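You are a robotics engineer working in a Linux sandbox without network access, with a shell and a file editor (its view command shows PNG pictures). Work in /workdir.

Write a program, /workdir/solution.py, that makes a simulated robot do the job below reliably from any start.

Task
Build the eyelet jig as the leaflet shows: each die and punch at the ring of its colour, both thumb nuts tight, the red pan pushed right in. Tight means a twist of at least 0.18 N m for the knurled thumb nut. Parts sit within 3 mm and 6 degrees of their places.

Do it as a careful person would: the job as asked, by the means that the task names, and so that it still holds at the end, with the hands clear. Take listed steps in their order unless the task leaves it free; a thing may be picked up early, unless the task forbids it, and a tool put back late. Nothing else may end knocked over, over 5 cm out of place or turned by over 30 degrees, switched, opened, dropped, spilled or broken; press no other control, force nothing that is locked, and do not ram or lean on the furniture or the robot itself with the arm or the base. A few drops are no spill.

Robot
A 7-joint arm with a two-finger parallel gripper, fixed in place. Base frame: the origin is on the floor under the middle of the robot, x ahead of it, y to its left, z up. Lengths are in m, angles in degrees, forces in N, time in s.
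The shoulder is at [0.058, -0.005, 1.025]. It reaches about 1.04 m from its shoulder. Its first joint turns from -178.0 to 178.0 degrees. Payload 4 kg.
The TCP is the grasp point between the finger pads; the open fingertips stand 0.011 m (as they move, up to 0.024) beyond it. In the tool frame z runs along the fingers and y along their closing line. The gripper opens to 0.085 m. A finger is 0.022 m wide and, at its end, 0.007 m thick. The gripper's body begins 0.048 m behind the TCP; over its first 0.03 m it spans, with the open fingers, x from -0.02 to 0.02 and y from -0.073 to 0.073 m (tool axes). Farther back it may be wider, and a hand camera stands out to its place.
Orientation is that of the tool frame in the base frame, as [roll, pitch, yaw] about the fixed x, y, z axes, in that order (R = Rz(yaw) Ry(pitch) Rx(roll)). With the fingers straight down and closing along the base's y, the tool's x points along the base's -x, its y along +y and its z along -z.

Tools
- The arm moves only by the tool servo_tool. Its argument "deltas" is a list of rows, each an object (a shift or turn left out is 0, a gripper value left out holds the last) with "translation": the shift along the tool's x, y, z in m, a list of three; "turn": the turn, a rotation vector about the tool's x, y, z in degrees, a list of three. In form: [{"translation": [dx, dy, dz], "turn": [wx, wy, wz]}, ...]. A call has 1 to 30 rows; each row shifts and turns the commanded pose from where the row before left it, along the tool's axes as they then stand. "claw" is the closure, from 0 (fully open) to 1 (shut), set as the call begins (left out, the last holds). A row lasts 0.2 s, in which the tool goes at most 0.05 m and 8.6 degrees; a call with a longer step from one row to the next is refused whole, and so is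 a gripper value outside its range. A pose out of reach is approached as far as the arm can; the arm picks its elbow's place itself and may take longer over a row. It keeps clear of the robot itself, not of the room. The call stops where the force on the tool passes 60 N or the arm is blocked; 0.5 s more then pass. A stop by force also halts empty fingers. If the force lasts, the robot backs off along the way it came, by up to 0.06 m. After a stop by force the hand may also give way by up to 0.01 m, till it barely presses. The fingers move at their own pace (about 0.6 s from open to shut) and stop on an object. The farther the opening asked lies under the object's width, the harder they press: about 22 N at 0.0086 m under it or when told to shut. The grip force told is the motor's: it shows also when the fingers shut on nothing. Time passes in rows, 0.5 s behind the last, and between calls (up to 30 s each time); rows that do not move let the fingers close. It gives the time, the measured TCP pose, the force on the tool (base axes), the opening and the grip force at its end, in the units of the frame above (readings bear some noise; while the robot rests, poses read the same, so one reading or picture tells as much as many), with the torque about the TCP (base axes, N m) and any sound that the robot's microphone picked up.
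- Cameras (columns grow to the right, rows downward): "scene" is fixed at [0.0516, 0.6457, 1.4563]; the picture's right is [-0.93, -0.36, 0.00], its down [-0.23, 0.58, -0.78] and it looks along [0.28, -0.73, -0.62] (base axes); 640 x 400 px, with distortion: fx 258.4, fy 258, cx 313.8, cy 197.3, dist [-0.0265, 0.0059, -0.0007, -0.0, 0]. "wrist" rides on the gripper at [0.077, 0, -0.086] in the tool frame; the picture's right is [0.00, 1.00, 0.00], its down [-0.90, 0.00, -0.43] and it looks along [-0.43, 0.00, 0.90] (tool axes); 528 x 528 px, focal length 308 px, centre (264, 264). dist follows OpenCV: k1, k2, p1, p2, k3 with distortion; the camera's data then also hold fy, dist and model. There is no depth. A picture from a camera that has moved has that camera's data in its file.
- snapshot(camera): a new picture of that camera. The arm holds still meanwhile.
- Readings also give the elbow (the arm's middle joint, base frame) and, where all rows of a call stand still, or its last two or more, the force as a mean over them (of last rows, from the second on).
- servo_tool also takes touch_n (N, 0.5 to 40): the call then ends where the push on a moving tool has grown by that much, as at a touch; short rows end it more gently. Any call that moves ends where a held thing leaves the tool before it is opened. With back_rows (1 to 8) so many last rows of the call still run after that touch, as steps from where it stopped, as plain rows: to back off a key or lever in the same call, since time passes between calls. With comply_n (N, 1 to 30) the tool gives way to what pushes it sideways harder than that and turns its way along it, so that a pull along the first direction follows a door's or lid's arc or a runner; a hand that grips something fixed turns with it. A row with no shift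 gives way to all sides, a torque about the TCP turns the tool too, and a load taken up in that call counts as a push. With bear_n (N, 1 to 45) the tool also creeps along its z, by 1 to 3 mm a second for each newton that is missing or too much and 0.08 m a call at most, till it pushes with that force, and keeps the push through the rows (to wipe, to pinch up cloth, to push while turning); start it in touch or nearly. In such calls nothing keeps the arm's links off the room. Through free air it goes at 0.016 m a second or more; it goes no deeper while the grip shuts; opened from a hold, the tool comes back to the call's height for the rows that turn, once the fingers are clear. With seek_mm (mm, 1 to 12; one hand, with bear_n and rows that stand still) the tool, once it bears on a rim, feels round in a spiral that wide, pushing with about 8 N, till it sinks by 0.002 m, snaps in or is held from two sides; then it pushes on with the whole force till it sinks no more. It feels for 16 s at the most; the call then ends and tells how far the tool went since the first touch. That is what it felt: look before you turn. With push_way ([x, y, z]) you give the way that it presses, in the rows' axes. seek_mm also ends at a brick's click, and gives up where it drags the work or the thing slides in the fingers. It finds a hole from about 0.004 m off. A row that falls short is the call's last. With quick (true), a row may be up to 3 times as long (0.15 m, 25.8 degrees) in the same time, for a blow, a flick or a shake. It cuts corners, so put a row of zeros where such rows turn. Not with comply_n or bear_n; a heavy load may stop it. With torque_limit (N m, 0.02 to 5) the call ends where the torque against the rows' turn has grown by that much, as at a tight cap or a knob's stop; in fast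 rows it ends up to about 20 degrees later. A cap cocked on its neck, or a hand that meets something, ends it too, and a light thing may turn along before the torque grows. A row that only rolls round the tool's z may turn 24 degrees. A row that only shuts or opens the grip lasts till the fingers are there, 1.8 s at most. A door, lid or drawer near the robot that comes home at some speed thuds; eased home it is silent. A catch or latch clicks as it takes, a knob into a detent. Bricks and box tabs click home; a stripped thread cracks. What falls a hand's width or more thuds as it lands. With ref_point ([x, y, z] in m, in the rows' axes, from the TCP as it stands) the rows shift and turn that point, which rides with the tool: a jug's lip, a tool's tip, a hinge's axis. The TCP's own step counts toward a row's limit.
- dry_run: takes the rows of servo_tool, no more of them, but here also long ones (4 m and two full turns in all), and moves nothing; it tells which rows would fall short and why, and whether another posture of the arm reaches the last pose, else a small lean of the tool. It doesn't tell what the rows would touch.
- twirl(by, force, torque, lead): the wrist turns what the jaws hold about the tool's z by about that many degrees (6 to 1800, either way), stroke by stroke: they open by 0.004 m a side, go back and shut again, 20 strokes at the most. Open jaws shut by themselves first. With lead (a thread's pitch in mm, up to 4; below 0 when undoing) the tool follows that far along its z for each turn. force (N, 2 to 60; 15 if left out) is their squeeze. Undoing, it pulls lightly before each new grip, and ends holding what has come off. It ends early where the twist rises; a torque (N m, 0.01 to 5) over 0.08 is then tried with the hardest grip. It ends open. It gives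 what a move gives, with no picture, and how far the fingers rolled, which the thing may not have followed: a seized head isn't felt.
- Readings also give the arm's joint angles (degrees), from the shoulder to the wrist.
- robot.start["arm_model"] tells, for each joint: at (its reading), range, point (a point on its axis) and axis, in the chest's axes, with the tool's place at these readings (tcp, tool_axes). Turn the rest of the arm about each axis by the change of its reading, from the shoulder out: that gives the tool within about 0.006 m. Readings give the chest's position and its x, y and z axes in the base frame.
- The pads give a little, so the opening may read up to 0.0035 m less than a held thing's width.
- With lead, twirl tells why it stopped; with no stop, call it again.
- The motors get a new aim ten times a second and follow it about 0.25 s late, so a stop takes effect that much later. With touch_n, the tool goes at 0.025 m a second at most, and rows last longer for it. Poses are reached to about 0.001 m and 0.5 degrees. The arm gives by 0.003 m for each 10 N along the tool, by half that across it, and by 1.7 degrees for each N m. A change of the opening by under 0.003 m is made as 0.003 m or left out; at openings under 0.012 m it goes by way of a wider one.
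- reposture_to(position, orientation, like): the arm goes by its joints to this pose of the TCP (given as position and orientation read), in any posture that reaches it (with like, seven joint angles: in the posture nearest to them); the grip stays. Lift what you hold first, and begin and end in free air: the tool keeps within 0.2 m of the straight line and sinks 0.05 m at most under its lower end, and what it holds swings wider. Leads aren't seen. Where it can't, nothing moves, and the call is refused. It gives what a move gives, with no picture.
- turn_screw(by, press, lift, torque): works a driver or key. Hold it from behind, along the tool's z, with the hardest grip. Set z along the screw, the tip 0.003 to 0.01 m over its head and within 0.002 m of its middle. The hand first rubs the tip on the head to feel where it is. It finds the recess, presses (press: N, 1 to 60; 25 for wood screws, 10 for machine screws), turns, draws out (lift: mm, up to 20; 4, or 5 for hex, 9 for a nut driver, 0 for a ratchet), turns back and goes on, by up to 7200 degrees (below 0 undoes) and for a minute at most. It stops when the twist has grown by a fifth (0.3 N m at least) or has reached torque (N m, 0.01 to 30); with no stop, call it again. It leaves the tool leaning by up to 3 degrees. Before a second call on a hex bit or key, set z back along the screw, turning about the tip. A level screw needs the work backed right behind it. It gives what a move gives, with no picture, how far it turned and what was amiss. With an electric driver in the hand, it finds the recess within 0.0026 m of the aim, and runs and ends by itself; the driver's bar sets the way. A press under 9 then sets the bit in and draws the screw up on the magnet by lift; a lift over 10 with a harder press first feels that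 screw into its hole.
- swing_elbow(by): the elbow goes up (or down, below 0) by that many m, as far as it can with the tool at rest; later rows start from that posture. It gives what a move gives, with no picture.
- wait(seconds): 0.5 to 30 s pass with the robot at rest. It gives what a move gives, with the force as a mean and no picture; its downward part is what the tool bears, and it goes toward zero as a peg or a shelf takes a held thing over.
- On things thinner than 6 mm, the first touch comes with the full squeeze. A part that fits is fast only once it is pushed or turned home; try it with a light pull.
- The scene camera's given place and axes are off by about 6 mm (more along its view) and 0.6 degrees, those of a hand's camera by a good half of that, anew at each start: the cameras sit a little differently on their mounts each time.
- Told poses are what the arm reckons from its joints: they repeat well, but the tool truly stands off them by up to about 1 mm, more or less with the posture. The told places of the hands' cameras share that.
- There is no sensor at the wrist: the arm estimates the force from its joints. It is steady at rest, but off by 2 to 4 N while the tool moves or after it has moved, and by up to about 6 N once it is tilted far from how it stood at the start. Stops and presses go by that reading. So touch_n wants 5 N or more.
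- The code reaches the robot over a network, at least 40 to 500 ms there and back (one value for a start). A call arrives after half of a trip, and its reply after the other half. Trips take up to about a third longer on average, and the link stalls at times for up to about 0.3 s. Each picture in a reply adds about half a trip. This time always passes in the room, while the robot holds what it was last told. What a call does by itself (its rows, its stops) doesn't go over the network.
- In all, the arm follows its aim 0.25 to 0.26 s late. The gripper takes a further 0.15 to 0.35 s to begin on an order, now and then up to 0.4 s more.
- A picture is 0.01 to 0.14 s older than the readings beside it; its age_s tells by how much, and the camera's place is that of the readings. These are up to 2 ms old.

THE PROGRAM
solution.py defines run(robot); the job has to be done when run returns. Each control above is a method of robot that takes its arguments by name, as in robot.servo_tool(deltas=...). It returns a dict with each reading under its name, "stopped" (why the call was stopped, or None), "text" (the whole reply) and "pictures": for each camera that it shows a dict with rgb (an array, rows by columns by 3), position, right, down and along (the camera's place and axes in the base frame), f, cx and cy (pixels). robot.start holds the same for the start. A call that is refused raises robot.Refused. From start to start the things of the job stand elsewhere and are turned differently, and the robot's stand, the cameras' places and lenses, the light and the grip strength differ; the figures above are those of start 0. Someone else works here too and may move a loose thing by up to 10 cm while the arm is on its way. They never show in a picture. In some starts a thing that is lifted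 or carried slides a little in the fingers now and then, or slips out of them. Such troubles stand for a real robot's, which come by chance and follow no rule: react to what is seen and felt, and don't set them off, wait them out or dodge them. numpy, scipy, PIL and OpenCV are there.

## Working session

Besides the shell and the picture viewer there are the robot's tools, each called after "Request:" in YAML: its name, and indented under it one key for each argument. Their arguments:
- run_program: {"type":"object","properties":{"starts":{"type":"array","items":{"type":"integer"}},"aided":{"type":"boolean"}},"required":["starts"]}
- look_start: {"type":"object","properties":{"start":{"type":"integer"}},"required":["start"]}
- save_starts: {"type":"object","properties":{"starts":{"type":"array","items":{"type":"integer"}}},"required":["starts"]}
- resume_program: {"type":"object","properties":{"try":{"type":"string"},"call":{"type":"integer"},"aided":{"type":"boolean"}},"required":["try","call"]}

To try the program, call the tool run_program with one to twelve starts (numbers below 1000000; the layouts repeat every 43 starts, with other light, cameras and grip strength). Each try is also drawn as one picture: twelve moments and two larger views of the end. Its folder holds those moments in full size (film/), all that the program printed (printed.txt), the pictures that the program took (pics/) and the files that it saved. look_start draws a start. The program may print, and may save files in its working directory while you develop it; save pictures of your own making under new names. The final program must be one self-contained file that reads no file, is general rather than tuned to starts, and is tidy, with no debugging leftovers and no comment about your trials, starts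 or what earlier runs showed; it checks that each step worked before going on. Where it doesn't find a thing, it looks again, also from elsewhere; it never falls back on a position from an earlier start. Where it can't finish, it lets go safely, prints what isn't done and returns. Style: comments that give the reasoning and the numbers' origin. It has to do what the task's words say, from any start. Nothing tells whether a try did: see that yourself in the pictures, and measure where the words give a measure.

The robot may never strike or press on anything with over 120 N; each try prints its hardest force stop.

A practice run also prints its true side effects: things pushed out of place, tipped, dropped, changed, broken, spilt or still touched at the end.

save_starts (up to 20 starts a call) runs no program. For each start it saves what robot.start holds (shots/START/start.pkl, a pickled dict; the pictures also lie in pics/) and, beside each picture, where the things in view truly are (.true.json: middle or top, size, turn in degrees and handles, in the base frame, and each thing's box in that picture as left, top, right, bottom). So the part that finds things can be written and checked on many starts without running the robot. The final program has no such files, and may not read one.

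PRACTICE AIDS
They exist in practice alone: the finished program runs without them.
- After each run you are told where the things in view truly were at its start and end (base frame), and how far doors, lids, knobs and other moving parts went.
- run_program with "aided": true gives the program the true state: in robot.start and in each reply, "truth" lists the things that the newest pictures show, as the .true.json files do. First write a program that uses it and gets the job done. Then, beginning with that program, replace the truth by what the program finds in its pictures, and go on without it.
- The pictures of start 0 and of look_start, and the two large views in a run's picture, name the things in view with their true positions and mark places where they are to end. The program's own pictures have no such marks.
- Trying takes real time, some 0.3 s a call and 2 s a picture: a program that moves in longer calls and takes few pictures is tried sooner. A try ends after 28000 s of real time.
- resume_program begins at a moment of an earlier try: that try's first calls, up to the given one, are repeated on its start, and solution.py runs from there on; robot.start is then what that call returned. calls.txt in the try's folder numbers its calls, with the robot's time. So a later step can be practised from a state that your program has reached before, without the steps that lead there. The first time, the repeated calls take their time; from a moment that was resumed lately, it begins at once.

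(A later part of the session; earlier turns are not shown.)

```bash
cd /workdir; cat src/c_view.py src/d_find.py
```

```text
# ---------------------------------------------------------------------------
# Pictures, and fitting shapes to their edges
# ---------------------------------------------------------------------------

EDGE = 0.035  # slope of log brightness per pixel that counts as half an edge; grain is a third

# Colours are judged against the green bench in the same picture, which cancels exposure and cast.
# Each hue is (log red - log green, log blue - log green) less the bench's, measured on the parts.
GREEN, BLUE, RED, WOOD, BRASS, GREY, BROWN, DARK, SEEN = (1 << bit for bit in range(9))
HUES = {GREEN: (0.0, 0.0), BLUE: (0.0, 0.2), RED: (0.7, 0.07), WOOD: (0.33, -0.19),
        BRASS: (0.32, -0.6), GREY: (0.145, 0.115), BROWN: (0.3, 0.0)}


def sample(image, pixels):
    """Look-up at an (n, m, 2) array of pixels; flags are not blended."""
    blend = cv2.INTER_NEAREST if image.dtype == np.uint16 else cv2.INTER_LINEAR
    return cv2.remap(image, pixels.astype(np.float32), None, blend, borderMode=cv2.BORDER_CONSTANT)


class View:
    """A wrist picture. `mount` is the camera's error on its bracket, shared by all views:
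    a shift (m) and a turn (rad) in the camera's own axes."""

    def __init__(self, picture, tool_p, tool_R, width, mount):
        self.rgb = picture["rgb"]
        self.told_eye = np.array(picture["position"], float)
        self.told_axes = np.array([picture["right"], picture["down"], picture["along"]], float).T
        self.focal = np.array([picture["f"], picture.get("fy", picture["f"])])
        self.centre = np.array([picture["cx"], picture["cy"]]) - 0.5
        self.radial = picture.get("dist", (0.0, 0.0))[:2]
        self.tool_p, self.tool_R, self.mount = tool_p, tool_R, mount
        # The logarithm makes an edge as strong in shadow as in light; the offset tames grain.
        self.log = cv2.GaussianBlur(np.log(self.rgb.astype(np.float32) + 25), (0, 0), 0.8)
        self.clear = self._clear_of_fingers(width)
        self.grain, self.flags = self._edge_directions(), self._colours()

    @property
    def eye(self):
        return self.told_eye + self.told_axes @ self.mount[:3]

    @property
    def axes(self):
        return self.told_axes @ turned(self.mount[3:])

    def project(self, points):
        seen = (points - self.eye) @ self.axes
        flat = seen[..., :2] / np.maximum(seen[..., 2:], 0.01)
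        if any(self.radial):
            r2 = np.minimum((flat ** 2).sum(-1, keepdims=True), 2.0)
            flat = flat * (1 + self.radial[0] * r2 + self.radial[1] * r2 ** 2)
        return flat * self.focal + self.centre

    def _clear_of_fingers(self, width):
        clear = np.zeros(self.rgb.shape[:2], np.float32)
        clear[4:-4, 4:-4] = 1
        # Until the mount is known, the fingers may stand some millimetres off in the picture.
        margin = np.array([-1.0, 1.0]) * (1.0 if self.mount.any() else 5.0)
        for box in np.reshape(finger_boxes(width), (-1, 3, 2)):
            corners = lattice(*(box + margin)) * MM @ self.tool_R.T + self.tool_p
            cv2.fillConvexPoly(clear, cv2.convexHull(self.project(corners).astype(np.int32)), 0)
        return clear

    def _edge_directions(self):
        """At each pixel (cos 2a, sin 2a) of the edge's normal; zero where the picture is flat."""
        dx = cv2.Sobel(self.log, -1, 1, 0, scale=0.125)
        dy = cv2.Sobel(self.log, -1, 0, 1, scale=0.125)
        xx, yy, xy = (dx * dx).sum(2), (dy * dy).sum(2), (dx * dy).sum(2)
        return np.dstack([xx - yy, 2 * xy]) / (xx + yy + EDGE ** 2)[..., None]

    def _colours(self):
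        """At each pixel the flag of the nearest hue, and whether it is dark."""
        hue = self.log[..., ::2] - self.log[..., 1:2]
        bench = (hue.max(2) < 0) & (hue.sum(2) < -0.16) & (self.clear > 0)
        if bench.sum() < 500:
            return np.zeros(bench.shape, np.uint16)
        hue -= np.median(hue[bench], axis=0)
        light = self.log[..., 1] - np.median(self.log[bench, 1])
        misfit = [((hue - np.float32(centre)) ** 2).sum(2) for centre in HUES.values()]
        flags = np.array(list(HUES))[np.argmin(misfit, axis=0)]
        # Burnt-out and very dark pixels have lost the cast, so they only look blue.
        flags[(flags == BLUE) & ((light > 0.25) | (light < -1.0))] = GREY
        # Black parts are under half as bright as the bench.
        flags |= DARK * ((light < -0.55) & (flags & (GREEN | GREY | BROWN) > 0))
        return ((flags | SEEN) * self.clear).astype(np.uint16)

    def shows(self, point):
        return sample(self.clear, self.project(point)[None, None])[0, 0] > 0.99

    def cover(self, things, grow=0):
        """The pixels that the things fill, grown by some pixels."""
        covered = np.zeros(self.flags.shape, np.uint8)
        for thing in things:
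            for piece in thing.shape.pieces:
                pixels = np.clip(np.round(self.project(thing.world(piece))), -5000, 5000)
                cv2.fillConvexPoly(covered, cv2.convexHull(pixels.astype(np.int32)), 1)
        return cv2.dilate(covered, np.ones((2 * grow + 1,) * 2, np.uint8)) > 0

    def unhidden(self, points, thing, others):
        """Which of these points of the thing none of the others hides."""
        eye, shown = self.eye, np.ones(len(points), bool)
        ray = (thing.middle - eye) / norm(thing.middle - eye)
        for other in others:
            toward = other.middle - eye
            aside = norm(toward - ray * (toward @ ray))
            if other is not thing and aside < other.shape.radius + thing.shape.radius:
                shown &= ~other.shape.hides(other.local(points), other.local(eye), -0.25 * MM)
        return shown

    def outline(self, thing, others=()):
        """The thing's edge points in sight (its own frame) and their normals in the picture."""
        eye = self.eye
        points, tangents = thing.shape.edges(thing.local(eye))
        shown = ~thing.shape.hides(points, thing.local(eye), -0.25 * MM)
        points, tangents = points[shown], tangents[shown]
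        placed = thing.world(points)
        pixels = self.project(placed)
        along = self.project(thing.world(points + tangents * MM)) - pixels
        length = np.linalg.norm(along, axis=1)
        # An edge that points at the camera has no direction in the picture.
        full = self.focal[0] * MM / np.linalg.norm(placed - eye, axis=1)
        shown = (sample(self.clear, pixels[None])[0] > 0.99) & (length > 0.35 * full)
        shown &= self.unhidden(placed, thing, others)
        normals = along[shown, ::-1] * (1, -1) / length[shown, None]
        return points[shown], normals

    def find_edges(self, pixels, normals, reach):
        """The strongest edge within `reach` pixels along each normal: its offset and weight."""
        steps = spread(reach + 1, 0.5)
        profile = sample(self.log, pixels[:, None] + normals[:, None] * steps[:, None])
        slope = np.linalg.norm(profile[:, 2:] - profile[:, :-2], axis=2)
        inner, steps = slope[:, 1:-1], steps[2:-2]
        peaks = (inner >= slope[:, :-2]) & (inner >= slope[:, 2:])
        best = (peaks * inner * np.exp(-0.7 * (steps / reach) ** 2)).argmax(1)
        rows = np.arange(len(best))
        left, top, right = slope[rows, best], slope[rows, best + 1], slope[rows, best + 2]
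        offset = steps[best] + 0.25 * (right - left) / np.maximum(2 * top - left - right, 1e-6)
        weight = peaks[rows, best] * top ** 2 / (top ** 2 + (2 * EDGE) ** 2)
        return np.clip(offset, -reach - 1, reach + 1), weight


def agreement(thing, views, others=(), shifts=np.zeros((1, 3)), doubt=10):
    """How well the thing's edges lie on edges of the pictures (0 to 1), for each shift.
    So many points as `doubt` count as misses, so that a scrap of edge proves little."""
    total, count = np.zeros(len(shifts)), 0
    for view in views:
        points, normals = view.outline(thing, others)
        if len(points) > 5:
            grain = sample(view.grain, view.project(thing.world(points) + shifts[:, None]))
            total += grain[..., 0] @ (normals[:, 0] ** 2 - normals[:, 1] ** 2)
            total += grain[..., 1] @ (2 * normals[:, 0] * normals[:, 1])
            count += len(points)
    return total / (count + doubt)


def matches(thing, views, others, reach):
    """For each view: edge points of the thing, the pixels where they show, normals, weights."""
    found = []
    for view in views:
        points, normals = view.outline(thing, others)
        if len(points) > 5:
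            pixels = view.project(thing.world(points))
            offset, weight = view.find_edges(pixels, normals, reach)
            found.append((view, points, pixels + normals * offset[:, None], normals, weight))
    return found


def moved(thing, change):
    """The thing shifted by change[:3] and turned about its middle by change[3:]."""
    R = turned(change[3:6]) @ thing.R
    return thing.at(thing.middle + change[:3] - R @ thing.shape.middle, R)


def settle_on(thing, found, freedom, scale, mount_freedom=None):
    """Least squares of the matched edges. The columns of `freedom` are the ways in which the
    pose may change, each as long as that change is likely to be; so for the camera's mount."""
    mount = found[0][0].mount
    start, count = mount.copy(), freedom.shape[1]
    weight = np.concatenate([match[4] for match in found])

    def misses(x):
        if mount_freedom is not None:
            mount[:] = start + mount_freedom @ x[count:]
        trial = moved(thing, freedom @ x[:count])
        return np.concatenate([((view.project(trial.world(points)) - pixels) * normals).sum(1)
                               for view, points, pixels, normals, _ in found])

    x = np.zeros(count + (0 if mount_freedom is None else mount_freedom.shape[1]))
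    miss = misses(x)
    slope = np.array([(misses(x + 0.01 * unit) - miss) / 0.01 for unit in np.eye(len(x))]).T
    for width in (3 * scale, 2 * scale, scale, scale):
        # Cauchy weights drop edges that belong to something else.
        w = weight / (1 + (miss / width) ** 2)
        x -= np.linalg.solve(slope.T @ (slope * w[:, None]) + np.eye(len(x)),
                             slope.T @ (w * miss) + x)
        miss = misses(x)
    return moved(thing, freedom @ x[:count])


def freedom_of(x=5.0, y=5.0, z=0.0, tip=0.0, yaw=5.0):
    """Likely errors of a pose, in mm and degrees, as the columns that settle_on takes."""
    sizes = np.r_[np.array([x, y, z]) * MM, np.radians([tip, tip, yaw])]
    return np.diag(sizes)[:, sizes > 0]


def refine(thing, views, others=(), freedom=freedom_of(), reaches=(3.0, 2.0, 1.5)):
    """The pose near the given one at which the thing's edges fit the pictures best."""
    others = [other for other in others if other is not thing]
    for reach in reaches:
        found = matches(thing, views, others, reach)
        if found:
            thing = settle_on(thing, found, freedom, reach / 3)
    return thing


# ---------------------------------------------------------------------------
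# Finding the parts
# ---------------------------------------------------------------------------

# The flags that a part's pixels carry. Steel is grey where it faces the ceiling and dark where
# it mirrors the bench.
PAINT = {"blue": BLUE, "red": RED, "wood": WOOD, "brass": BRASS, "black": DARK, "steel": GREY | DARK}

# How each kind can come to rest: its tilt, and the bearings worth trying. A die on its side stands
# on its head's rim, or leans on its shank's end too, at 68 degrees; a punch leans so at 85.
ROUND, HALF, FULL = [0], range(0, 180, 5), range(0, 360, 10)
RESTS = {"base": [(0, FULL)], "block": [(0, HALF[:18])], "pan": [(0, FULL)],
         "bridge": [(0, HALF), (90, HALF)], "punch": [(0, ROUND), (85, FULL)],
         "die": [(0, ROUND), (180, ROUND), (68, FULL[::2]), (90, FULL[::2])],
         "spacer": [(0, ROUND), (90, HALF[::3])],
         "nut": [(0, ROUND), (180, ROUND), (90, FULL[::2])]}
# Heights (mm) at which a part can stand on another: the block has deep and shallow holes.
FLOORS = {"pan": (3,), "block": (5, 13, 24), "base": (APRON_TOP, BASE_TOP)}


def at_rest(kind, colour, tilt):
    """The part tilted about its x, with its middle over the origin and its lowest point at z = 0."""
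    thing = Thing(kind, np.zeros(3), rot(0, tilt), colour)
    return thing.at(-np.r_[thing.middle[:2], thing.skin[:, 2].min()])


@functools.cache
def stencil(kind, tilt, yaw, cell):
    """A filter that takes the mean over a resting part's plan, less the mean over a rim round it."""
    model = at_rest(kind, None, tilt)
    steps = spread(model.shape.radius + 4 * cell, cell)
    below = model.local(lattice(steps, steps, [-0.01]) @ rot(2, yaw))
    plan = model.shape.hides(below, model.local(100 * UP), 0).reshape(len(steps), -1)
    rim = ndimage.distance_transform_edt(~plan)
    rim = (rim > 1) & (rim <= 4)
    return np.float32(plan / plan.sum() - rim / rim.sum())


class Chart:
    """The pictures laid over each other on level planes above a square of the bench."""

    def __init__(self, views, centre, reach, without=(), cell=2 * MM, yaw=0.0):
        """The pixels that the things `without` fill are left out."""
        self.views, self.cell, self.centre, self.R = views, cell, centre, rot(2, yaw)
        self.steps = spread(reach, cell)
        self.cells = lattice(self.steps, self.steps, [0]) @ self.R.T + centre
        self.cells = self.cells.reshape(len(self.steps), -1, 3)
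        self.flags = [view.flags * ~view.cover(without, 2) for view in views]
        self.layers = {}

    def layer(self, height):
        """Each picture's flags on the plane at about this height."""
        height = round(height / (4 * MM)) * 4 * MM
        if height not in self.layers:
            self.layers[height] = np.array([sample(flags, view.project(self.cells + UP * height))
                                            for view, flags in zip(self.views, self.flags)])
        return self.layers[height]

    def index(self, points):
        return (((points - self.centre) @ self.R - self.steps[0]) / self.cell)[..., :2]

    def read(self, values, points):
        """What a map over these cells holds under each point."""
        index = np.moveaxis(self.index(points), -1, 0)
        return ndimage.map_coordinates(values, index, order=1, mode="nearest")

    def share(self, paint, height=0.0):
        """For each cell, the share of the pictures that show this paint there. It is near one
        only inside a thing of that paint: what lies higher or lower is smeared."""
        flags = self.layer(height)
        return ((flags & paint > 0).sum(0) / ((flags > 0).sum(0) + 0.5)).astype(np.float32)

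    def candidates(self, kind, colour, tilt, yaws, count):
        """The likeliest (score, pose) of a resting part: its paint in its plan and not round it."""
        model = at_rest(kind, colour, tilt)
        widest = max(model.shape.pieces, key=lambda piece: np.ptp(piece[:, :2], axis=0).prod())
        share = self.share(PAINT[colour], model.world(widest)[:, 2].mean())
        scores = [cv2.filter2D(share, -1, stencil(kind, tilt, yaw, self.cell),
                               borderType=cv2.BORDER_REPLICATE) for yaw in yaws]
        best, which = np.max(scores, axis=0), np.argmax(scores, axis=0)
        found = []
        for _ in range(count):
            cell = np.unravel_index(best.argmax(), best.shape)
            if best[cell] < 0.2:
                break
            turn = rot(2, yaws[which[cell]])
            found.append((best[cell], model.at(self.cells[cell] + turn @ model.p, turn @ model.R)))
            best[np.linalg.norm(self.cells - self.cells[cell], axis=2) < 12 * MM] = 0
        return found


def showing(thing, views, count=8):
    """The nearest views that have the thing in the picture."""
    views = [view for view in views if view.shows(thing.middle)]
    return sorted(views, key=lambda view: norm(view.eye - thing.middle))[:count]


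def fit(thing, views, others=(), reach=4 * MM, turns=(0,), freedom=freedom_of()):
    """Searches round a pose for the thing's edges. Returns how well they agree, and the pose."""
    others = [other for other in others if other is not thing]
    shifts = lattice(spread(reach, MM), spread(reach, MM), [0])
    trials = [moved(thing, np.r_[0, 0, 0, 0, 0, math.radians(turn)]) for turn in turns]
    scores = np.array([agreement(trial, views, others, shifts) for trial in trials])
    turn, shift = np.unravel_index(scores.argmax(), scores.shape)
    thing = refine(trials[turn].at(trials[turn].p + shifts[shift]), views, others, freedom)
    return agreement(thing, views, others)[0], thing


def fit_held(part, view, others, width):
    """The same for a part between the pads, where it can slide and turn about their line.

    One picture hardly shows a shift along the line of sight, so a part that is not where it was
    gripped is sought where its weight would take it.
    """
    x, y, z = view.tool_R.T
    shifting = np.c_[np.r_[x * 1.0, 0, 0, 0], np.r_[y * 0.5, 0, 0, 0], np.r_[z * 0.3, 0, 0, 0]] * MM
    steady = refine(part, [view], others, shifting)
    down, across = np.cross(y, np.cross(y, UP)), np.cross(y, UP)
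    slides = lattice(np.arange(-2, 16), spread(3, 1)) * MM
    shifts = slides @ np.array([down, across])
    pivot = view.tool_p + z * (fingertip(width) - 6 * MM)
    turns = [turned(y * math.radians(pitch)) for pitch in spread(40, 4)]
    trials = [part.at(pivot + turn @ (part.p - pivot), turn @ part.R) for turn in turns]
    scores = np.array([agreement(trial, [view], others, shifts, 50) for trial in trials])
    turn, shift = np.unravel_index((scores - 10 * np.abs(slides[:, 1])).argmax(), scores.shape)
    slid = refine(trials[turn].at(trials[turn].p + shifts[shift]), [view], others, np.c_[
        np.r_[down * 2 * MM, 0, 0, 0], np.r_[across * 0.5 * MM, 0, 0, 0], shifting[:, 1],
        np.r_[0, 0, 0, y * math.radians(2)]])
    before, after = (agreement(found, [view], others, doubt=50)[0] for found in (steady, slid))
    found = slid if after > before + 0.06 else steady
    return agreement(found, [view], others)[0], found


def paint_share(thing, views, others, paint):
    """The share of the thing's visible points that carry these flags."""
    inner = np.vstack([0.7 * piece + 0.3 * piece.mean(0) for piece in thing.shape.pieces])
    inner, flags = thing.world(inner), [np.zeros(0, np.uint16)]
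    for view in views:
        shown = view.unhidden(inner, thing, others)
        flags.append(sample(view.flags, view.project(inner)[None])[0, shown])
    flags = np.concatenate(flags)
    return np.count_nonzero(flags & paint) / (np.count_nonzero(flags) + 1)


def recognised(score, part, views, others):
    """Edges that agree well are proof enough; else the part's colour has to be there too."""
    return score > 0.62 or score > 0.45 and paint_share(part, views, others, PAINT[part.colour]) > 0.3


def overlap(a, b):
    """How deep the middle of either thing, or the skin of the first, lies in the other."""
    if norm(a.middle - b.middle) > a.shape.radius + b.shape.radius:
        return 0.0
    return -min(b.distance(np.vstack([a.skin, a.middle])).min(), a.distance(b.middle[None])[0])


def fits_among(part, others, bench_z):
    """Whether the part can be there. The block's shape is solid, so its holes are allowed for."""
    sunk = {"die": 13 * MM, "punch": 21 * MM}.get(part.kind, 0) if part.tilt < 10 else 0
    return part.skin[:, 2].min() > bench_z - 3 * MM and all(
        overlap(part, other) < 3 * MM + sunk * (other.kind == "block") for other in others)


def propose(chart, wanted, known, count):
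    """(agreement, part) for each pose on the chart's floor at which a wanted part may be."""
    proposals = []
    for kind, colour in sorted(set(wanted)):
        for tilt, yaws in RESTS[kind]:
            upright, large = yaws is ROUND, kind in LARGE
            for _, part in chart.candidates(kind, colour, tilt, yaws,
                                            count if upright else 2 + count // 5):
                views = showing(part, chart.views)
                score, part = fit(
                    part, views, known, (7 if large else 4) * MM, ROUND if upright else spread(6, 2),
                    freedom_of(z=0 if large else 3, tip=8 if 0 < tilt < 180 else 0))
                if score > 0.45 and paint_share(part, views, known, PAINT[colour]) > 0.4:
                    # One picture alone is easily fooled by something else that is round.
                    proposals.append((score * (0.7 if len(views) < 3 else 1), part))
    return proposals


def stands_on(part, stand):
    return stand.distance(np.r_[part.middle[:2], stand.p[2]][None])[0] < MM


def grounded(part, views, others, bench_z):
    """The part set on the floor under it: pictures give its height to 2 mm only."""
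    views = showing(part, views)
    if part.kind in ("pan", "bridge"):
        # A long part may lie with one end on something.
        leaning = refine(part, views, others, freedom_of(z=3, tip=5), (4.0, 3.0, 2.0, 1.5))
        if agreement(leaning, views, others)[0] > agreement(part, views, others)[0] + 0.08:
            return leaning
    floors = [floor * MM for stand in others if stands_on(part, stand)
              for floor in FLOORS.get(stand.kind, ())]
    error = min((part.skin[:, 2].min() - bench_z - floor for floor in floors or [0]), key=abs)
    if abs(error) > 2.5 * MM:
        return part
    return refine(part.at(part.p - UP * error), views, others, reaches=(2.0, 1.5))


def find_parts(views, centre, reach, wanted, known):
    """The wanted (kind, colour)s within reach of a point of the bench, as far as they show.

    Large parts come first, since they hide or carry small ones. True poses agree to 0.6 and more,
    a part taken for its like or the wrong way up to a fifth less, so the best claim wins.
    """
    wanted, found = list(wanted), []
    chart = Chart(views, centre, reach, [thing for thing in known if thing.kind == "leaflet"])
    for large in (True, False):
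        kinds = [(kind, colour) for kind, colour in wanted if (kind in LARGE) == large]
        proposals = propose(chart, kinds, known + found, 20)
        for stand in known + found:
            for floor in FLOORS.get(stand.kind, ()) if showing(stand, views) else ():
                if floor > 6:
                    top = Chart(showing(stand, views), stand.p + UP * floor * MM, stand.shape.radius)
                    proposals += propose(top, kinds, known + found, 4)
        for _, part in sorted(proposals, key=lambda proposal: -proposal[0]):
            if (part.kind, part.colour) in wanted and fits_among(part, known + found, centre[2]):
                wanted.remove((part.kind, part.colour))
                found.append(grounded(part, views, known + found, centre[2]))
    return found


def spot_base(view):
    """The base in one picture, or None. Its known size tells how far below it the bench is."""
    seeds = []
    for depth in np.arange(0.25, 0.65, 0.02):
        centre = view.eye - view.axes[:, 2] * depth / view.axes[2, 2]
        seeds += Chart([view], centre, depth, cell=5 * MM).candidates("base", "blue", 0, FULL, 1)
    seeds = [seed for _, seed in sorted(seeds, key=lambda seed: -seed[0])[:5]]
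    fits = [fit(seed, [view], (), 8 * MM, spread(6, 2), freedom_of(10, 10, 10)) for seed in seeds]
    score, base = max(fits, key=lambda found: found[0], default=(0, None))
    return base if score > 0.55 else None


def slab(kind, p, R, box):
    return Thing(kind, p, R, shape=Shape(boxes=[np.array(box) / MM], mesh=12))


def paper_feet(chart, way):
    """The cells at which most pictures step up to light grey, going toward the bearing `way`."""
    steps, seen = 0, 0.5
    for view, flags in zip(chart.views, chart.flags):
        front, rear = (view.project(chart.cells + level(way) * side * 4 * MM) for side in (-1, 1))
        both = (sample(flags, front) > 0) & (sample(flags, rear) > 0)
        rise = (sample(view.log, rear) - sample(view.log, front))[..., 1]
        steps, seen = steps + (both & (rise > 0.15) & (sample(flags, rear) & GREY > 0)), seen + both
    return steps / seen > 0.55


def find_leaflets(views, base, azimuth):
    """The wall and the leaflets that lean before it, and the bearing toward them.

    They stand in a row behind the base. The longest straight foot gives the row's direction.
    """
    chart = Chart(views, base.p, 0.3, [base], cell=3 * MM)
    feet = chart.cells[paper_feet(chart, azimuth)] - base.p
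    ways, bins = azimuth + spread(60, 0.25), np.arange(0.02, 0.3, MM)
    votes = np.array([np.histogram(feet @ level(way), bins)[0] for way in ways], float)
    votes = ndimage.gaussian_filter(votes, 3)
    way, at = np.unravel_index(votes.argmax(), votes.shape)
    back = ways[way]
    if votes[way, at] < 10:
        return [], azimuth
    chart = Chart(views, base.p + level(back) * bins[at], 0.6, [base], 3 * MM, back)
    band = (chart.steps > -0.045) & (chart.steps < 0.06)
    feet = ndimage.binary_opening(paper_feet(chart, back)[band], np.ones((1, 10)))
    # Parts in front of a foot break it, but by less than the gap between two leaflets.
    runs = ndimage.binary_closing(feet.any(0), np.ones(11))
    runs = ndimage.label(ndimage.binary_opening(runs, np.ones(30)))[0]
    # A leaflet is 0.42 by 0.32 m and leans back by 30 degrees, its top close to the wall.
    found = [slab("wall", chart.centre, chart.R, (0.175, 0.3, -0.8, 0.8, 0, 0.6))]
    for (run,) in ndimage.find_objects(runs):
        foot = np.median(chart.steps[band][feet[:, run].argmax(0)][feet[:, run].any(0)])
        right, left = chart.steps[run][[0, -1]] + (-4 * MM, 4 * MM)
        unseen = max(0.42 - (left - right), 0)
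        right, left = right - unseen * (right < 0), left + unseen * (left > 0)
        found.append(slab("leaflet", chart.centre + level(back) * foot, chart.R @ rot(1, 30),
                          (0, 0.06, right, left, 0, 0.33)))
    return found, back


class Ground:
    """What else is on the bench, as distance maps: `room` from strange things, which are taken to
    be 30 mm high, and `inland` from all that isn't green bench."""

    HEIGHT = 30 * MM

    def __init__(self, views, centre, back, known):
        self.chart = chart = Chart(views, centre, 0.5, known, yaw=back)
        unseen = chart.share(SEEN) == 0
        under = np.zeros(unseen.shape, bool)
        for thing in known:
            if thing.kind in SHAPES:
                near = np.linalg.norm(chart.cells - thing.middle, axis=2) < thing.shape.radius + 0.03
                under[near] |= thing.distance(chart.cells[near] + UP * 5 * MM) < 0.02
        green = (chart.share(GREEN) > 0.3) | (unseen & under)
        # The next bench is plain grey, and the floor in front of the bench is no obstacle.
        flat = green | ndimage.binary_opening(chart.share(GREY) > 0.6, np.ones((20, 20)))
        flat[:np.argmax(green.sum(1) > 50) + 3] = True
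        # Specks and the crack between the benches are under 12 mm wide.
        strange = ndimage.binary_opening(~flat, np.ones((6, 6)))
        self.room, self.skin = self._distance(strange), chart.cells[strange] + UP * self.HEIGHT
        self.inland = self._distance(ndimage.binary_opening(~green, np.ones((4, 4))))

    def _distance(self, mask):
        edt = ndimage.distance_transform_edt
        return (edt(~mask) - edt(mask)) * self.chart.cell

    def from_edges(self, points):
        return self.chart.read(self.inland, points)

    def distance(self, points):
        above = points[:, 2] - self.chart.centre[2] - self.HEIGHT
        return np.maximum(self.chart.read(self.room, points), above)
```

```bash
cd /workdir; cat src/e_arm.py src/f_plan.py
```

```text
# ---------------------------------------------------------------------------
# The arm
# ---------------------------------------------------------------------------

class Setback(Exception):
    """A step went otherwise than planned; the bench has to be looked at afresh."""


class Arm:
    """Moves in the base frame. `aim_p`, `aim_R` is the commanded pose, `p`, `R` the measured."""

    def __init__(self, robot):
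        self.robot = robot
        start, model = robot.start, robot.start["arm_model"]
        points = np.array(model["point"] + [model["tcp"]]) @ np.array(start["chest axes"])
        self.shoulder = points[1] + start["chest position"]
        self.upper, self.fore = norm(points[3] - points[1]), norm(points[5] - points[3])
        self.hand = norm(points[7] - points[5])
        self.limits = np.array(model["range"], float)
        self.mount = np.zeros(6)
        self.mishaps = []  # the poses at which something went wrong
        self.read(start)
        self.aim_p, self.aim_R = self.p, self.R

    def read(self, reply):
        self.reply = reply
        self.p = np.array(reply["position"], float)
        self.R = Rotation.from_euler("xyz", reply["orientation"], degrees=True).as_matrix()
        self.width = reply["grip_width"]
        return reply

    def azimuth(self, p):
        return bearing(p - self.shoulder)

    def joints(self, p, R):
        """Joint angles with the elbow straight up, or None; the small link offsets are left out."""
        wrist = p - R[:, 2] * self.hand - self.shoulder
        span, a, b = norm(wrist), self.upper, self.fore
        if not abs(a - b) < span < a + b:
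            return None
        q1 = bearing(wrist)
        q2 = math.degrees(math.acos(wrist[2] / span)
                          - math.acos((a * a + span * span - b * b) / (2 * a * span)))
        q4 = 180 - math.degrees(math.acos((a * a + b * b - span * span) / (2 * a * b)))
        m = (rot(2, q1) @ rot(1, q2 + q4)).T @ R @ rot(2, 180)
        q5, q7 = -bearing(m[:, 2]), -math.degrees(math.atan2(m[2, 1], -m[2, 0]))
        return np.array([q1, q2, 0.0, q4, q5, math.degrees(math.acos(min(m[2, 2], 1.0))), q7])

    def strain(self, p, R):
        """0 for an easy pose, growing toward the joints' ends; inf where it can't be used.

        A straight elbow (joint 4) and a straight wrist (joint 6) are singular, and joint 7 needs
        room for the elbow's wandering.
        """
        q = self.joints(p, R)
        if q is None:
            return np.inf
        room = np.array([q[3] - 13, self.limits[3, 1] - 4 - q[3], 130 - abs(q[4]), q[5] - 10,
                         self.limits[5, 1] - 5 - q[5], self.limits[6, 1] - 12 - abs(q[6])])
        return np.inf if room.min() < 0 else float((np.maximum(1 - room / 20, 0) ** 2).sum())

    def shyness(self, p, R):
        """A cost for poses like those that went wrong, so that another way is tried."""
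        return 4 * sum(norm(p - there) < 0.09 and norm(R - turn) < 0.5 for there, turn in self.mishaps)

    def follow(self, poses, **options):
        """Servos through the poses, a row each. Returns why it stopped, or None."""
        for first in range(0, len(poses), 30):
            rows, p, R = [], self.aim_p, self.aim_R
            for next_p, next_R in poses[first:first + 30]:
                rows.append({"translation": (R.T @ (next_p - p)).tolist(),
                             "turn": np.degrees(turn_of(R.T @ next_R)).tolist()})
                p, R = next_p, next_R
            reply = self.read(self.robot.servo_tool(deltas=rows, **options))
            stop = reply["stopped"] or ("out of reach" if "out of reach" in reply["text"] else None)
            self.aim_p, self.aim_R = (self.p, self.R) if stop else (p, R)
            if stop:
                return stop.split(";")[0]
        return None

    def line(self, p, R=None, step=0.03, **options):
        """A straight move of at most `step` a row. Returns why it stopped, or None."""
        R = self.aim_R if R is None else R
        shift, turn = p - self.aim_p, turn_of(R @ self.aim_R.T)
        count = max(1, math.ceil(norm(shift) / step), math.ceil(math.degrees(norm(turn)) / 6))
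        return self.follow([(self.aim_p + shift * i / count, turned(turn * i / count) @ self.aim_R)
                            for i in range(1, count + 1)], **options)

    def trim(self):
        """Takes out what the joints' friction leaves between the aim and the measured pose."""
        for _ in range(3):
            shift, turn = self.aim_p - self.p, turn_of(self.R.T @ self.aim_R)
            if norm(shift[:2]) < 0.4 * MM and abs(shift[2]) < 0.7 * MM and norm(turn) < 0.006:
                return
            if norm(shift) > 10 * MM or norm(turn) > 0.08:
                raise Setback("the arm does not reach its aim")
            self.read(self.robot.servo_tool(deltas=[{
                "translation": (self.R.T @ shift * 0.8).tolist(),
                "turn": (np.degrees(turn) * 0.8).tolist()}]))

    def can_follow(self, poses):
        """Whether the joints stay in their ranges and make no jump from one pose to the next."""
        angles = [self.joints(*pose) for pose in poses]
        if any(q is None for q in angles):
            return False
        inside = (angles > self.limits[:, 0]) & (angles < self.limits[:, 1])
        return inside.all() and np.abs(np.diff(angles, axis=0)).max() < 40

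    def repose(self, p, R, like=None):
        """Goes by the joints to the pose, with the elbow up unless a posture is given."""
        self.read(self.robot.reposture_to(
            position=p.tolist(), like=like or self.joints(p, R).tolist(),
            orientation=Rotation.from_matrix(R).as_euler("xyz", degrees=True).tolist()))
        self.aim_p, self.aim_R = p, R

    def raise_elbow(self):
        """The elbow wanders sideways in long turns; the plans are made for it straight up."""
        for _ in range(2):
            sideways = level(self.azimuth(self.p - self.R[:, 2] * self.hand) + 90)
            if abs((self.reply["elbow"] - self.shoulder) @ sideways) > 0.07:
                self.read(self.robot.swing_elbow(by=0.3))

    def seek(self, way):
        """Feels for a hole. The robot's aim is left unknown, so it is set on the hand again."""
        self.read(self.robot.servo_tool(deltas=[{}] * 3, bear_n=8, seek_mm=3,
                                        push_way=(way @ self.R).tolist()))
        self.repose(self.p, self.R, list(self.reply["joint angles"]))

    def twirl(self, by, torque, lead):
        """Turns what the fingers stand round. Returns how far, and whether it took this twist."""
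        reply = self.read(self.robot.twirl(by=by, torque=torque, lead=lead))
        self.aim_p, self.aim_R = self.p, self.R
        if reply["stopped"] and "twist" not in reply["stopped"]:
            raise Setback(reply["stopped"])
        return reply["fingers rolled"], bool(reply["stopped"])

    def grip(self, width):
        claw = float(np.clip(1 - width / OPEN, 0, 1))
        self.read(self.robot.servo_tool(deltas=[{}], claw=claw))
        return self.width

    def look(self):
        picture = self.robot.snapshot(camera="wrist")["pictures"]["wrist"]
        return View(picture, self.p, self.R, self.width, self.mount)

    def gaze(self, target, swing, distance, lean=0.0, shift=(0.0, 0.0)):
        """A pose `distance` from the target that has it in view. The camera is `swing` degrees
        round from the far side; the hand leans toward the robot at least by `lean`."""
        azimuth = self.azimuth(target)
        for lean in np.arange(lean, 56, 5):
            R = rot(2, azimuth) @ rot(1, -lean) @ tool_frame(swing)
            p = target + R @ (shift[0], shift[1], -distance)
            if self.strain(p, R) < 0.6:
                return p, R
        return None


# ---------------------------------------------------------------------------
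# Planning
# ---------------------------------------------------------------------------

# Where a part is held: the axis along which the fingers close, the width there, the ends of the
# line on which the pads may bear (mm), and a cost for all but the best place.
GRIPS = {
    "die": [(0, 21.6, (0, 0, 11), (0, 0, 20.7), 0)],
    "punch": [(0, 19.6, (0, 0, 52.5), (0, 0, 62.5), 0)],
    "spacer": [(0, 18.4, (0, 0, 8), (0, 0, 29.8), 0)],
    "nut": [(0, 25.4, (0, 0, 5), (0, 0, 14), 0)],
    "bridge": [(1, 28, (0, 0, 0), (0, 0, 16), 0), (2, 16, (0, -14, 8), (0, 14, 8), 0)],
    "pan": [(0, 11.4, (0, -49, 0), (0, -49, 14), 0), (0, 58, (0, 0, 0), (0, 0, 14.5), 3)],
    "base": [(1, 75, (x, 0, 22), (x, 0, BASE_TOP), abs(x) / 15) for x in (0, -30, 30)],
}
# Beyond these tilts the camera or the wrist would be on the bench; only a punch is held higher.
TILTS = (0, 10, 20, 30, 40, 50, 60, -10, -20, -30, -38)
PLAY = 10 * MM  # how much wider than a part the fingers come and go
HOVER = 55 * MM  # how far back the hand stops for a last look
CLEAR = 1.5 * MM  # the least gap to anything; poses are known to about 1 mm
AMPLE = 12 * MM  # the gap that is kept to the sides on the way, and that makes a grasp free of cost
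HEADROOM = 15 * MM  # the gap that is kept below; the arm cuts corners by up to half of it


class Room:
    """The things and the fixtures that the hand and its load have to keep clear of."""

    def __init__(self, things, fixtures, bench_z):
        self.fixtures, self.bench_z = fixtures, bench_z
        self.skins = [thing.skin for thing in things]
        self.middles = np.array([thing.middle for thing in things]).reshape(-1, 3)
        self.reach = np.array([thing.shape.radius for thing in things]) + AMPLE

    def gaps(self, body):
        """The body's distance from the bench, and from each obstacle that may be near."""
        skin = body.skin
        gaps = [skin[:, 2].min() - self.bench_z]
        # Fixtures are known less well than parts.
        gaps += [fixture.distance(skin).min() - 2 * MM for fixture in self.fixtures]
        near = np.flatnonzero(body.distance(self.middles) < self.reach)
        return np.array(gaps + [body.distance(self.skins[i]).min() for i in near])

    def crowding(self, bodies):
        """0 if all the bodies have ample room, more the tighter it is, inf if one clashes."""
        worst = 0.0
        for body in bodies:
            gaps = self.gaps(body)
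            if gaps.min() < CLEAR:
                return np.inf
            worst = max(worst, 4 * ((1 - gaps[1:] / AMPLE).clip(0) ** 2).sum())
        return worst


class Grasp:
    """A tool pose (p, R) on a part; `held` is the part in the tool's frame."""

    def __init__(self, part, p, R, width, cost):
        self.p, self.R, self.width, self.cost = p, R, width, cost
        self.held = part.at((part.p - p) @ R, R.T @ part.R)

    def pose_for(self, goal):
        return pose_for(self.held, goal)


def carried(held, p, R):
    return held.at(p + R @ held.p, R @ held.R)


def pose_for(held, goal):
    """The tool pose that brings the held part to the goal."""
    R = goal.R @ held.R.T
    return goal.p - R @ held.p, R


def grasps(part, arm, bench_z, tilts=TILTS, step=15):
    """All reachable ways to take the part with a level closing line, cheapest first."""
    spins = [part]
    if part.kind not in LARGE:
        # A round part is given the spin that puts its x on the closing line.
        axis = part.R[:, 2]
        ways = range(0, 180, step) if abs(axis[2]) > 0.99 else [bearing(axis) + 90]
        sides = [np.cross(axis, level(way)) / norm(np.cross(axis, level(way))) for way in ways]
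        spins = [part.at(part.p, np.c_[np.cross(side, axis), side, axis]) for side in sides]
    found = []
    for spun, (axis, width, *ends, extra) in itertools.product(spins, GRIPS[part.kind]):
        if abs(spun.R[2, axis]) > 0.35:
            continue
        line, tip = spun.world(np.linspace(*ends, 21) * MM), fingertip(width * MM)
        for side, tilt in itertools.product((-90, 90), tilts):
            R = tool_frame(bearing(spun.R[:, axis]) + side, tilt)
            strain = arm.strain(line[10] - R[:, 2] * tip, R)
            if strain == np.inf:
                continue
            # The line's middle lies `inset` behind the fingertips and `aside` of the pads' middle.
            for inset, aside in itertools.product((14, 10, 7, 5, 3, 2), (0, -4, 4, -7, 7, -9, 9)):
                p = line[10] - R @ (aside * MM, 0, tip - inset * MM)
                x, _, z = ((line - p) @ R).T
                bearing_on = (np.abs(x) < PAD_HALF - CLEAR) & (z < tip - CLEAR)
                contact = bearing_on.mean() * norm(line[0] - line[-1]) / MM
                lowest = p[2] + R[2, 2] * tip - abs(R[2, 0]) * PAD_HALF
                if contact >= 4 and lowest > bench_z + CLEAR:
                    cost = (abs(tilt) / 8 + 2 * strain + max(9 - contact, 0) + abs(aside) / 3
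                            + max(5 - inset, 0) / 2 + extra)
                    found.append(Grasp(spun, p, R, width * MM, cost))
    return sorted(found, key=lambda grasp: grasp.cost)


class Goal:
    """A pose for a part, and the part's shifts from it on its way there."""

    def __init__(self, part, way, cost=0.0):
        self.part, self.way, self.cost = part, way, cost


def from_above(height):
    return [UP * height * share for share in (0, 0.3, 0.6, 1)]


def placing_cost(grasp, goal, arm, room):
    """What it costs to lower the part to the goal, open the fingers and draw them out."""
    p, R = grasp.pose_for(goal.part)
    strain = max(arm.strain(p + shift, R) for shift in (goal.way[0], goal.way[-1]))
    if strain == np.inf:
        return np.inf
    opened = (hand(p + UP * rise, R, grasp.width + PLAY) for rise in (0, 0.015, 0.04))
    shut = (hand(p + shift, R, grasp.width) for shift in goal.way)
    return 2 * strain + arm.shyness(p, R) + room.crowding(itertools.chain(shut, opened))


def taking_cost(grasp, arm, room, lift):
    """What it costs to come along the tool's axis with open fingers, shut them and lift."""
    p, R = grasp.p, grasp.R
    if np.inf in (arm.strain(p + UP * lift, R), arm.strain(p - R[:, 2] * HOVER, R)):
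        return np.inf
    if hand(p, R, grasp.width + PLAY).shape.distance(grasp.held.skin).min() < CLEAR:
        return np.inf
    opened = (hand(p - R[:, 2] * HOVER * share, R, grasp.width + PLAY) for share in (0, 0.2, 0.5, 1))
    shut = (hand(p + UP * lift * share, R, grasp.width) for share in (0.5, 1))
    return arm.shyness(p, R) + room.crowding(itertools.chain(opened, shut))


def plan_transfer(part, goals, arm, room, lift, step=15):
    """The cheapest (grasp, goal) that takes the part to one of the goals, or None."""
    best, least, plan, known = np.inf, 0.0, None, {}
    for grasp in grasps(part, arm, room.bench_z, step=step):
        # No grasp is likely to make the placing much cheaper than it has been so far.
        if grasp.cost + least + 0.3 >= best:
            break
        # Grasps of a round part from different sides come to the same at the goal.
        held = tuple(np.round(np.r_[grasp.held.p / MM, grasp.held.R.ravel() * 20]))
        if known.get(held) == []:
            continue
        taking = grasp.cost + taking_cost(grasp, arm, room, lift)
        if taking + least >= best:
            continue
        if held not in known:
            known[held], poses = [], [grasp.pose_for(goal.part) for goal in goals]
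            # Goals on the bench come by the hundred, best first; a few good ones are enough.
            for goal, pose in zip(goals, poses):
                if len(known[held]) < 24 and taking + goal.cost < best + 2:
                    cost = goal.cost + placing_cost(grasp, goal, arm, room)
                    known[held] += [(cost, arm.joints(*pose)[6], goal)] if cost < np.inf else []
        roll = arm.joints(grasp.p, grasp.R)[6]
        for cost, roll_there, goal in known[held]:
            total = taking + cost + abs(roll_there - roll) / 150
            if total < best:
                best, least, plan = total, min(cost, 3.0), (grasp, goal)
    # A part in a nook may be open to a narrow range of headings only.
    return plan if plan or known or step == 5 else plan_transfer(part, goals, arm, room, lift, 5)


class Relief:
    """The heights of all that stands in a room, each thing widened by the gap kept on the way."""

    CELL, SIZE = 4 * MM, 350

    def __init__(self, room, centre):
        self.corner = centre[:2] - self.CELL * self.SIZE / 2
        points = np.vstack(room.skins + [fixture.skin for fixture in room.fixtures])
        heights = np.full((self.SIZE, self.SIZE), room.bench_z, np.float32)
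        np.maximum.at(heights, self.cells(points), points[:, 2])
        across = 2 * round(AMPLE / self.CELL) + 1
        self.heights = cv2.dilate(heights, cv2.getStructuringElement(cv2.MORPH_ELLIPSE, (across,) * 2))

    def cells(self, points):
        index = ((points[..., :2] - self.corner) / self.CELL).astype(int).clip(0, self.SIZE - 1)
        return index[..., 0], index[..., 1]

    def lowest(self, track, bodies):
        """For each point of a track, the tool's least height with its body's points there."""
        return (self.heights[self.cells(track[:, None] + bodies)] - bodies[..., 2]).max(1)


def turnings(R0, R1):
    """Both ways round from one tool frame to another: the degrees, and the frame at a share."""
    def split(frame):
        axis = np.cross(-UP, frame[:, 2])
        lean = axis / max(norm(axis), 1e-9) * math.acos(np.clip(-frame[2, 2], -1, 1))
        return lean, bearing((turned(-lean) @ frame)[:, 0])

    def frame(swing, share):
        return turned(lean0 + (lean1 - lean0) * share) @ tool_frame(heading0 + swing * share)

    (lean0, heading0), (lean1, heading1) = split(R0), split(R1)
    short = wrap(heading1 - heading0)
    return [(abs(swing) + math.degrees(norm(lean1 - lean0)), functools.partial(frame, swing))
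            for swing in (short, short - math.copysign(360, short))]


def pace(points, turn, step):
    """How many rows it takes to each of the points, at `step` and 7 degrees a row at most."""
    rows = np.maximum(np.linalg.norm(np.diff(points, axis=0), axis=1) / step,
                      turn / 7 / (len(points) - 1))
    return np.r_[0, np.cumsum(rows)]


def paced(points, turn, frame, step):
    """A pose for each row along the points, with two slower rows at each end."""
    rows = pace(points, turn, step)
    if rows[-1] < 0.01:
        return []
    count = math.ceil(rows[-1]) + 2
    speeds = np.minimum(np.minimum(np.arange(count) + 1, count - np.arange(count)), 3)
    at = np.interp(np.cumsum(speeds) / speeds.sum() * rows[-1], rows, np.linspace(0, 1, len(rows)))
    shares = np.linspace(0, 1, len(points))
    return [(np.array([np.interp(share, shares, axis) for axis in points.T]), frame(share))
            for share in at]


def plan_route(arm, room, end, width, held=None, inland=None):
    """Poses from the arm's aim to the end pose: up, across and down; or None.

    The empty hand keeps above the punches' height if it can reach so, in case one was moved.
    A part is carried slowly, low and round things rather than over them, so that it stays on
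    the bench should it slip out. `inland` tells how far points are from the bench's edges.
    """
    (p0, R0), (p1, R1) = (arm.aim_p, arm.aim_R), end
    relief = Relief(room, (p0 + p1) / 2)
    body = np.vstack([hand(*end, width).shape.skin] + ([held.skin] if held else []))
    step, floors = (0.018, [0]) if held else (0.035, [0.085, 0.04, 0])
    bends = lattice(*[spread(0.24, 0.08 if held else 0.24)] * 2, [0])
    for turn, frame in turnings(R0, R1):
        shares = np.linspace(0, 1, max(round(norm(p1 - p0) / 0.01) + 20, round(turn / 4)))
        bodies = body @ np.array([frame(share).T for share in shares])
        under = bodies[..., 2].min(1)
        # The path rises by 20 mm from one point to the next at most, and a point early.
        ramp = 0.02 * (np.abs(np.subtract.outer(*[np.arange(len(shares))] * 2)) - 1).clip(0)
        options = []
        for bend in bends:
            track = p0 + np.outer(shares, p1 - p0) + np.outer(2 * shares * (1 - shares), bend)
            lowest = relief.lowest(track, bodies) + HEADROOM
            for floor in floors:
                z = np.maximum(lowest + floor / 4, room.bench_z + HEADROOM + floor - under)
                z = (z - ramp).max(1)
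                path = np.c_[track[:, :2], z if held else np.maximum(z, track[:, 2])]
                whole = np.vstack([p0, path, p1])
                risk = 1 - 5 * floor
                if held:
                    fall = (whole[:, 2] + np.r_[under[0], under, under[-1]] - room.bench_z) / 0.02
                    risk = 1 + fall[1:] * (1 + (0.1 - inland(whole[1:])).clip(0) / 0.04)
                options.append((np.sum(risk * np.diff(pace(whole, turn, step))), path))
        for _, path in sorted(options, key=lambda option: option[0]):
            poses = (paced(np.array([p0, path[0]]), 0, lambda _: R0, step)
                     + paced(path, turn, frame, step)
                     + paced(np.array([path[-1], p1]), 0, lambda _: R1, step))
            if not poses or arm.can_follow(poses):
                return poses
    return None


def plan_of(shape):
    """Points that stand for the shape's plan, 8 mm apart."""
    return np.unique(np.round(shape / (8 * MM)) * (8 * MM, 8 * MM, 0), axis=0)


def rim_of(x0, x1, y0, y1, *_):
    """Points round a box's plan (mm)."""
    corners = np.array([(x0, y0, 0), (x1, y0, 0), (x1, y1, 0), (x0, y1, 0)]) * MM
    return np.vstack([np.linspace(a, b, 2 + int(norm(b - a) / (8 * MM)))
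                      for a, b in zip(corners, np.roll(corners, 1, axis=0))])


def distance_map(chart, points):
    """For each of the chart's cells, how far it is from the nearest of the points, seen from above."""
    index = np.round(chart.index(points)).astype(int).clip(0, len(chart.steps) - 1)
    empty = np.ones(chart.cells.shape[:2], bool)
    empty[index[:, 0], index[:, 1]] = False
    return ndimage.distance_transform_edt(empty) * chart.cell


def resting_goals(part, tilts, drop, ground, taken, arm):
    """Goals on free bench within easy reach, the roomiest and nearest first."""
    chart = ground.chart
    free = np.minimum(ground.inland, distance_map(chart, taken))
    spots = chart.cells[::6, ::6][free[::6, ::6] > 0.02]
    radius = np.linalg.norm((spots - arm.shoulder)[:, :2], axis=1)
    costs = (np.linalg.norm(spots - part.p, axis=1) / 0.15 + (radius - 0.62).clip(0) / 0.02
             + (0.42 - radius).clip(0) / 0.02)
    models = [at_rest(part.kind, part.colour, tilt) for tilt in tilts]
    models = [model.at(rot(2, yaw) @ model.p, rot(2, yaw) @ model.R)
              for model in models for yaw in range(0, 360, 15)]
    room = np.array([chart.read(free, spots[:, None] + plan_of(model.skin)).min(1)
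                     for model in models]).T
    costs = np.where(room > 8 * MM, costs[:, None] + (0.05 - room).clip(0) / 0.01, np.inf)
    goals = []
    while len(goals) < 200 and costs.size and costs.min() < np.inf:
        spot = costs.min(1).argmin()
        goals += [Goal(model.at(model.p + spots[spot] + UP * drop), from_above(HEADROOM), cost)
                  for model, cost in zip(models, costs[spot]) if cost < np.inf]
        costs[np.linalg.norm(spots - spots[spot], axis=1) < 0.03] = np.inf
    return sorted(goals, key=lambda goal: goal.cost)


# The base's plan, and the lane in which the pan and the fingers start before its slot.
FOOTPRINT = np.vstack([rim_of(*BASE_BODY), rim_of(*APRON)])
LANE = lattice(spread(30, 10), np.arange(-134, -60, 8), [0]) * MM
PAN_RUN = 68 * MM  # from the pan's home till its tray is 5 mm clear of the slot


def pan_goal(base):
    """The slot is 2.5 mm higher than the pan, so the pan runs in 1.2 mm above its floor."""
    pan = Thing("pan", base.world(np.array(PAN_HOME) * MM + UP * 1.2 * MM), base.R, "red")
    out = -base.R[:, 1] * PAN_RUN
    return Goal(pan, [0 * out, out / 2, out, out + UP * HEADROOM])


def sliding(base, site):
    """The base's poses on its way to the site, at most 8 mm and 3 degrees apart."""
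    turn = wrap(site.yaw - base.yaw)
    count = max(1, math.ceil(norm(site.p - base.p) / (8 * MM)), math.ceil(abs(turn) / 3))
    return [base.at(base.p + (site.p - base.p) * i / count, rot(2, base.yaw + turn * i / count))
            for i in range(count + 1)]


def plan_slide(base, site, arm, room):
    """The grasp with which the base can be slid to the site, or None."""
    stops = sliding(base, site)
    stops = stops[::4] + stops[-1:]
    for grasp in grasps(base, arm, room.bench_z, [0]):
        poses = [grasp.pose_for(stop) for stop in stops]
        hovers = [(p + UP * HOVER, R) for p, R in (poses[0], poses[-1])]
        if all(arm.strain(*pose) < np.inf for pose in poses + hovers):
            rolls = [arm.joints(*pose)[6] for pose in poses]
            hands = [hand(*pose, OPEN) for pose in poses + hovers]
            if np.abs(np.diff(rolls)).max() < 90 and room.crowding(hands) < np.inf:
                return grasp
    return None


def in_the_way(part, points):
    """Whether a part on the bench is within 6 mm of any of these points, seen from above."""
    near = points[np.linalg.norm((points - part.middle)[:, :2], axis=1) < part.shape.radius + 6 * MM]
    return len(near) > 0 and KDTree(near[:, :2]).query(part.skin[:, :2])[0].min() < 6 * MM


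def plan_site(base, with_pan, fixed, loose, ground, arm, room):
    """Where to build: the base's pose, the points it sweeps on its way there, and the pan's lane.

    The studs must be in reach of the upright hand, and the pan needs its lane. The base stays
    if it can, else it goes the shortest way that disturbs the fewest loose parts. `room` holds
    the fixed things only.
    """
    chart, solid = ground.chart, ground.room
    for thing in fixed:
        solid = np.minimum(solid, distance_map(chart, thing.skin))
    for wall in room.fixtures[:-1]:
        gaps = wall.distance(chart.cells[::2, ::2].reshape(-1, 3) + UP * 5 * MM)
        solid = np.minimum(solid, cv2.resize(gaps.reshape(chart.cells[::2, ::2].shape[:2]),
                                             solid.shape))
    lane = LANE if with_pan else LANE[:0]
    clutter = [distance_map(chart, part.skin) for part in loose]
    shifts = lattice(spread(0.14, 0.01), spread(0.1, 0.02), [0]) @ chart.R.T
    options = []
    for turn in spread(180, 10)[1:]:
        R = rot(2, base.yaw + turn)
        points = (base.p + shifts)[:, None] + np.vstack([FOOTPRINT, lane]) @ R.T
        studs = (base.p + shifts - arm.shoulder)[:, None] + np.outer((-1, 1), R[:, 0]) * STUD_X * MM
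        radius = np.linalg.norm(studs[..., :2], axis=2).max(1)
        gap = np.minimum(chart.read(solid, points).min(1),
                         chart.read(ground.inland, points[:, :len(FOOTPRINT)]).min(1))
        stays = (turn == 0) & ~shifts.any(1)
        # The arm is straight at 0.72 m. A new site has more to spare, as sliding is not exact.
        good = np.where(stays, (gap > 0) & (radius < 0.695), (gap > 8 * MM) & (radius < 0.685))
        cost = (np.linalg.norm(shifts, axis=1) / 0.03 + abs(turn) / 30 + 20
                + (radius - 0.65).clip(0) / 0.015 + (0.025 - gap).clip(0) / 0.008) * ~stays
        options += [(cost[i], base.at(base.p + shifts[i], R)) for i in np.flatnonzero(good)]
    best, plan = np.inf, None
    start_gap = min(chart.read(solid, base.world(FOOTPRINT)).min() - MM, 4 * MM)
    for cost, site in sorted(options, key=lambda option: option[0]):
        if cost >= best:
            break
        swept = np.vstack([stop.world(FOOTPRINT) for stop in sliding(base, site)])
        if chart.read(solid, swept).min() < start_gap:
            continue
        swept = swept if cost else swept[:0]
        needed = np.vstack([swept, site.world(lane)])
        total = cost + 1.5 * sum(chart.read(near, needed).min(initial=9) < 6 * MM for near in clutter)
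        if total >= best or (cost and not plan_slide(base, site, arm, room)):
            continue
        if with_pan:
            goal, there = pan_goal(site), Room(fixed + [site], room.fixtures, room.bench_z)
            total += min((grasp.cost + placing_cost(grasp, goal, arm, there) for grasp in grasps(
                goal.part, arm, room.bench_z + APRON_TOP * MM, [0])[:4]), default=np.inf) / 2
        if total < best:
            best, plan = total, (site, swept, site.world(lane))
    return plan
```

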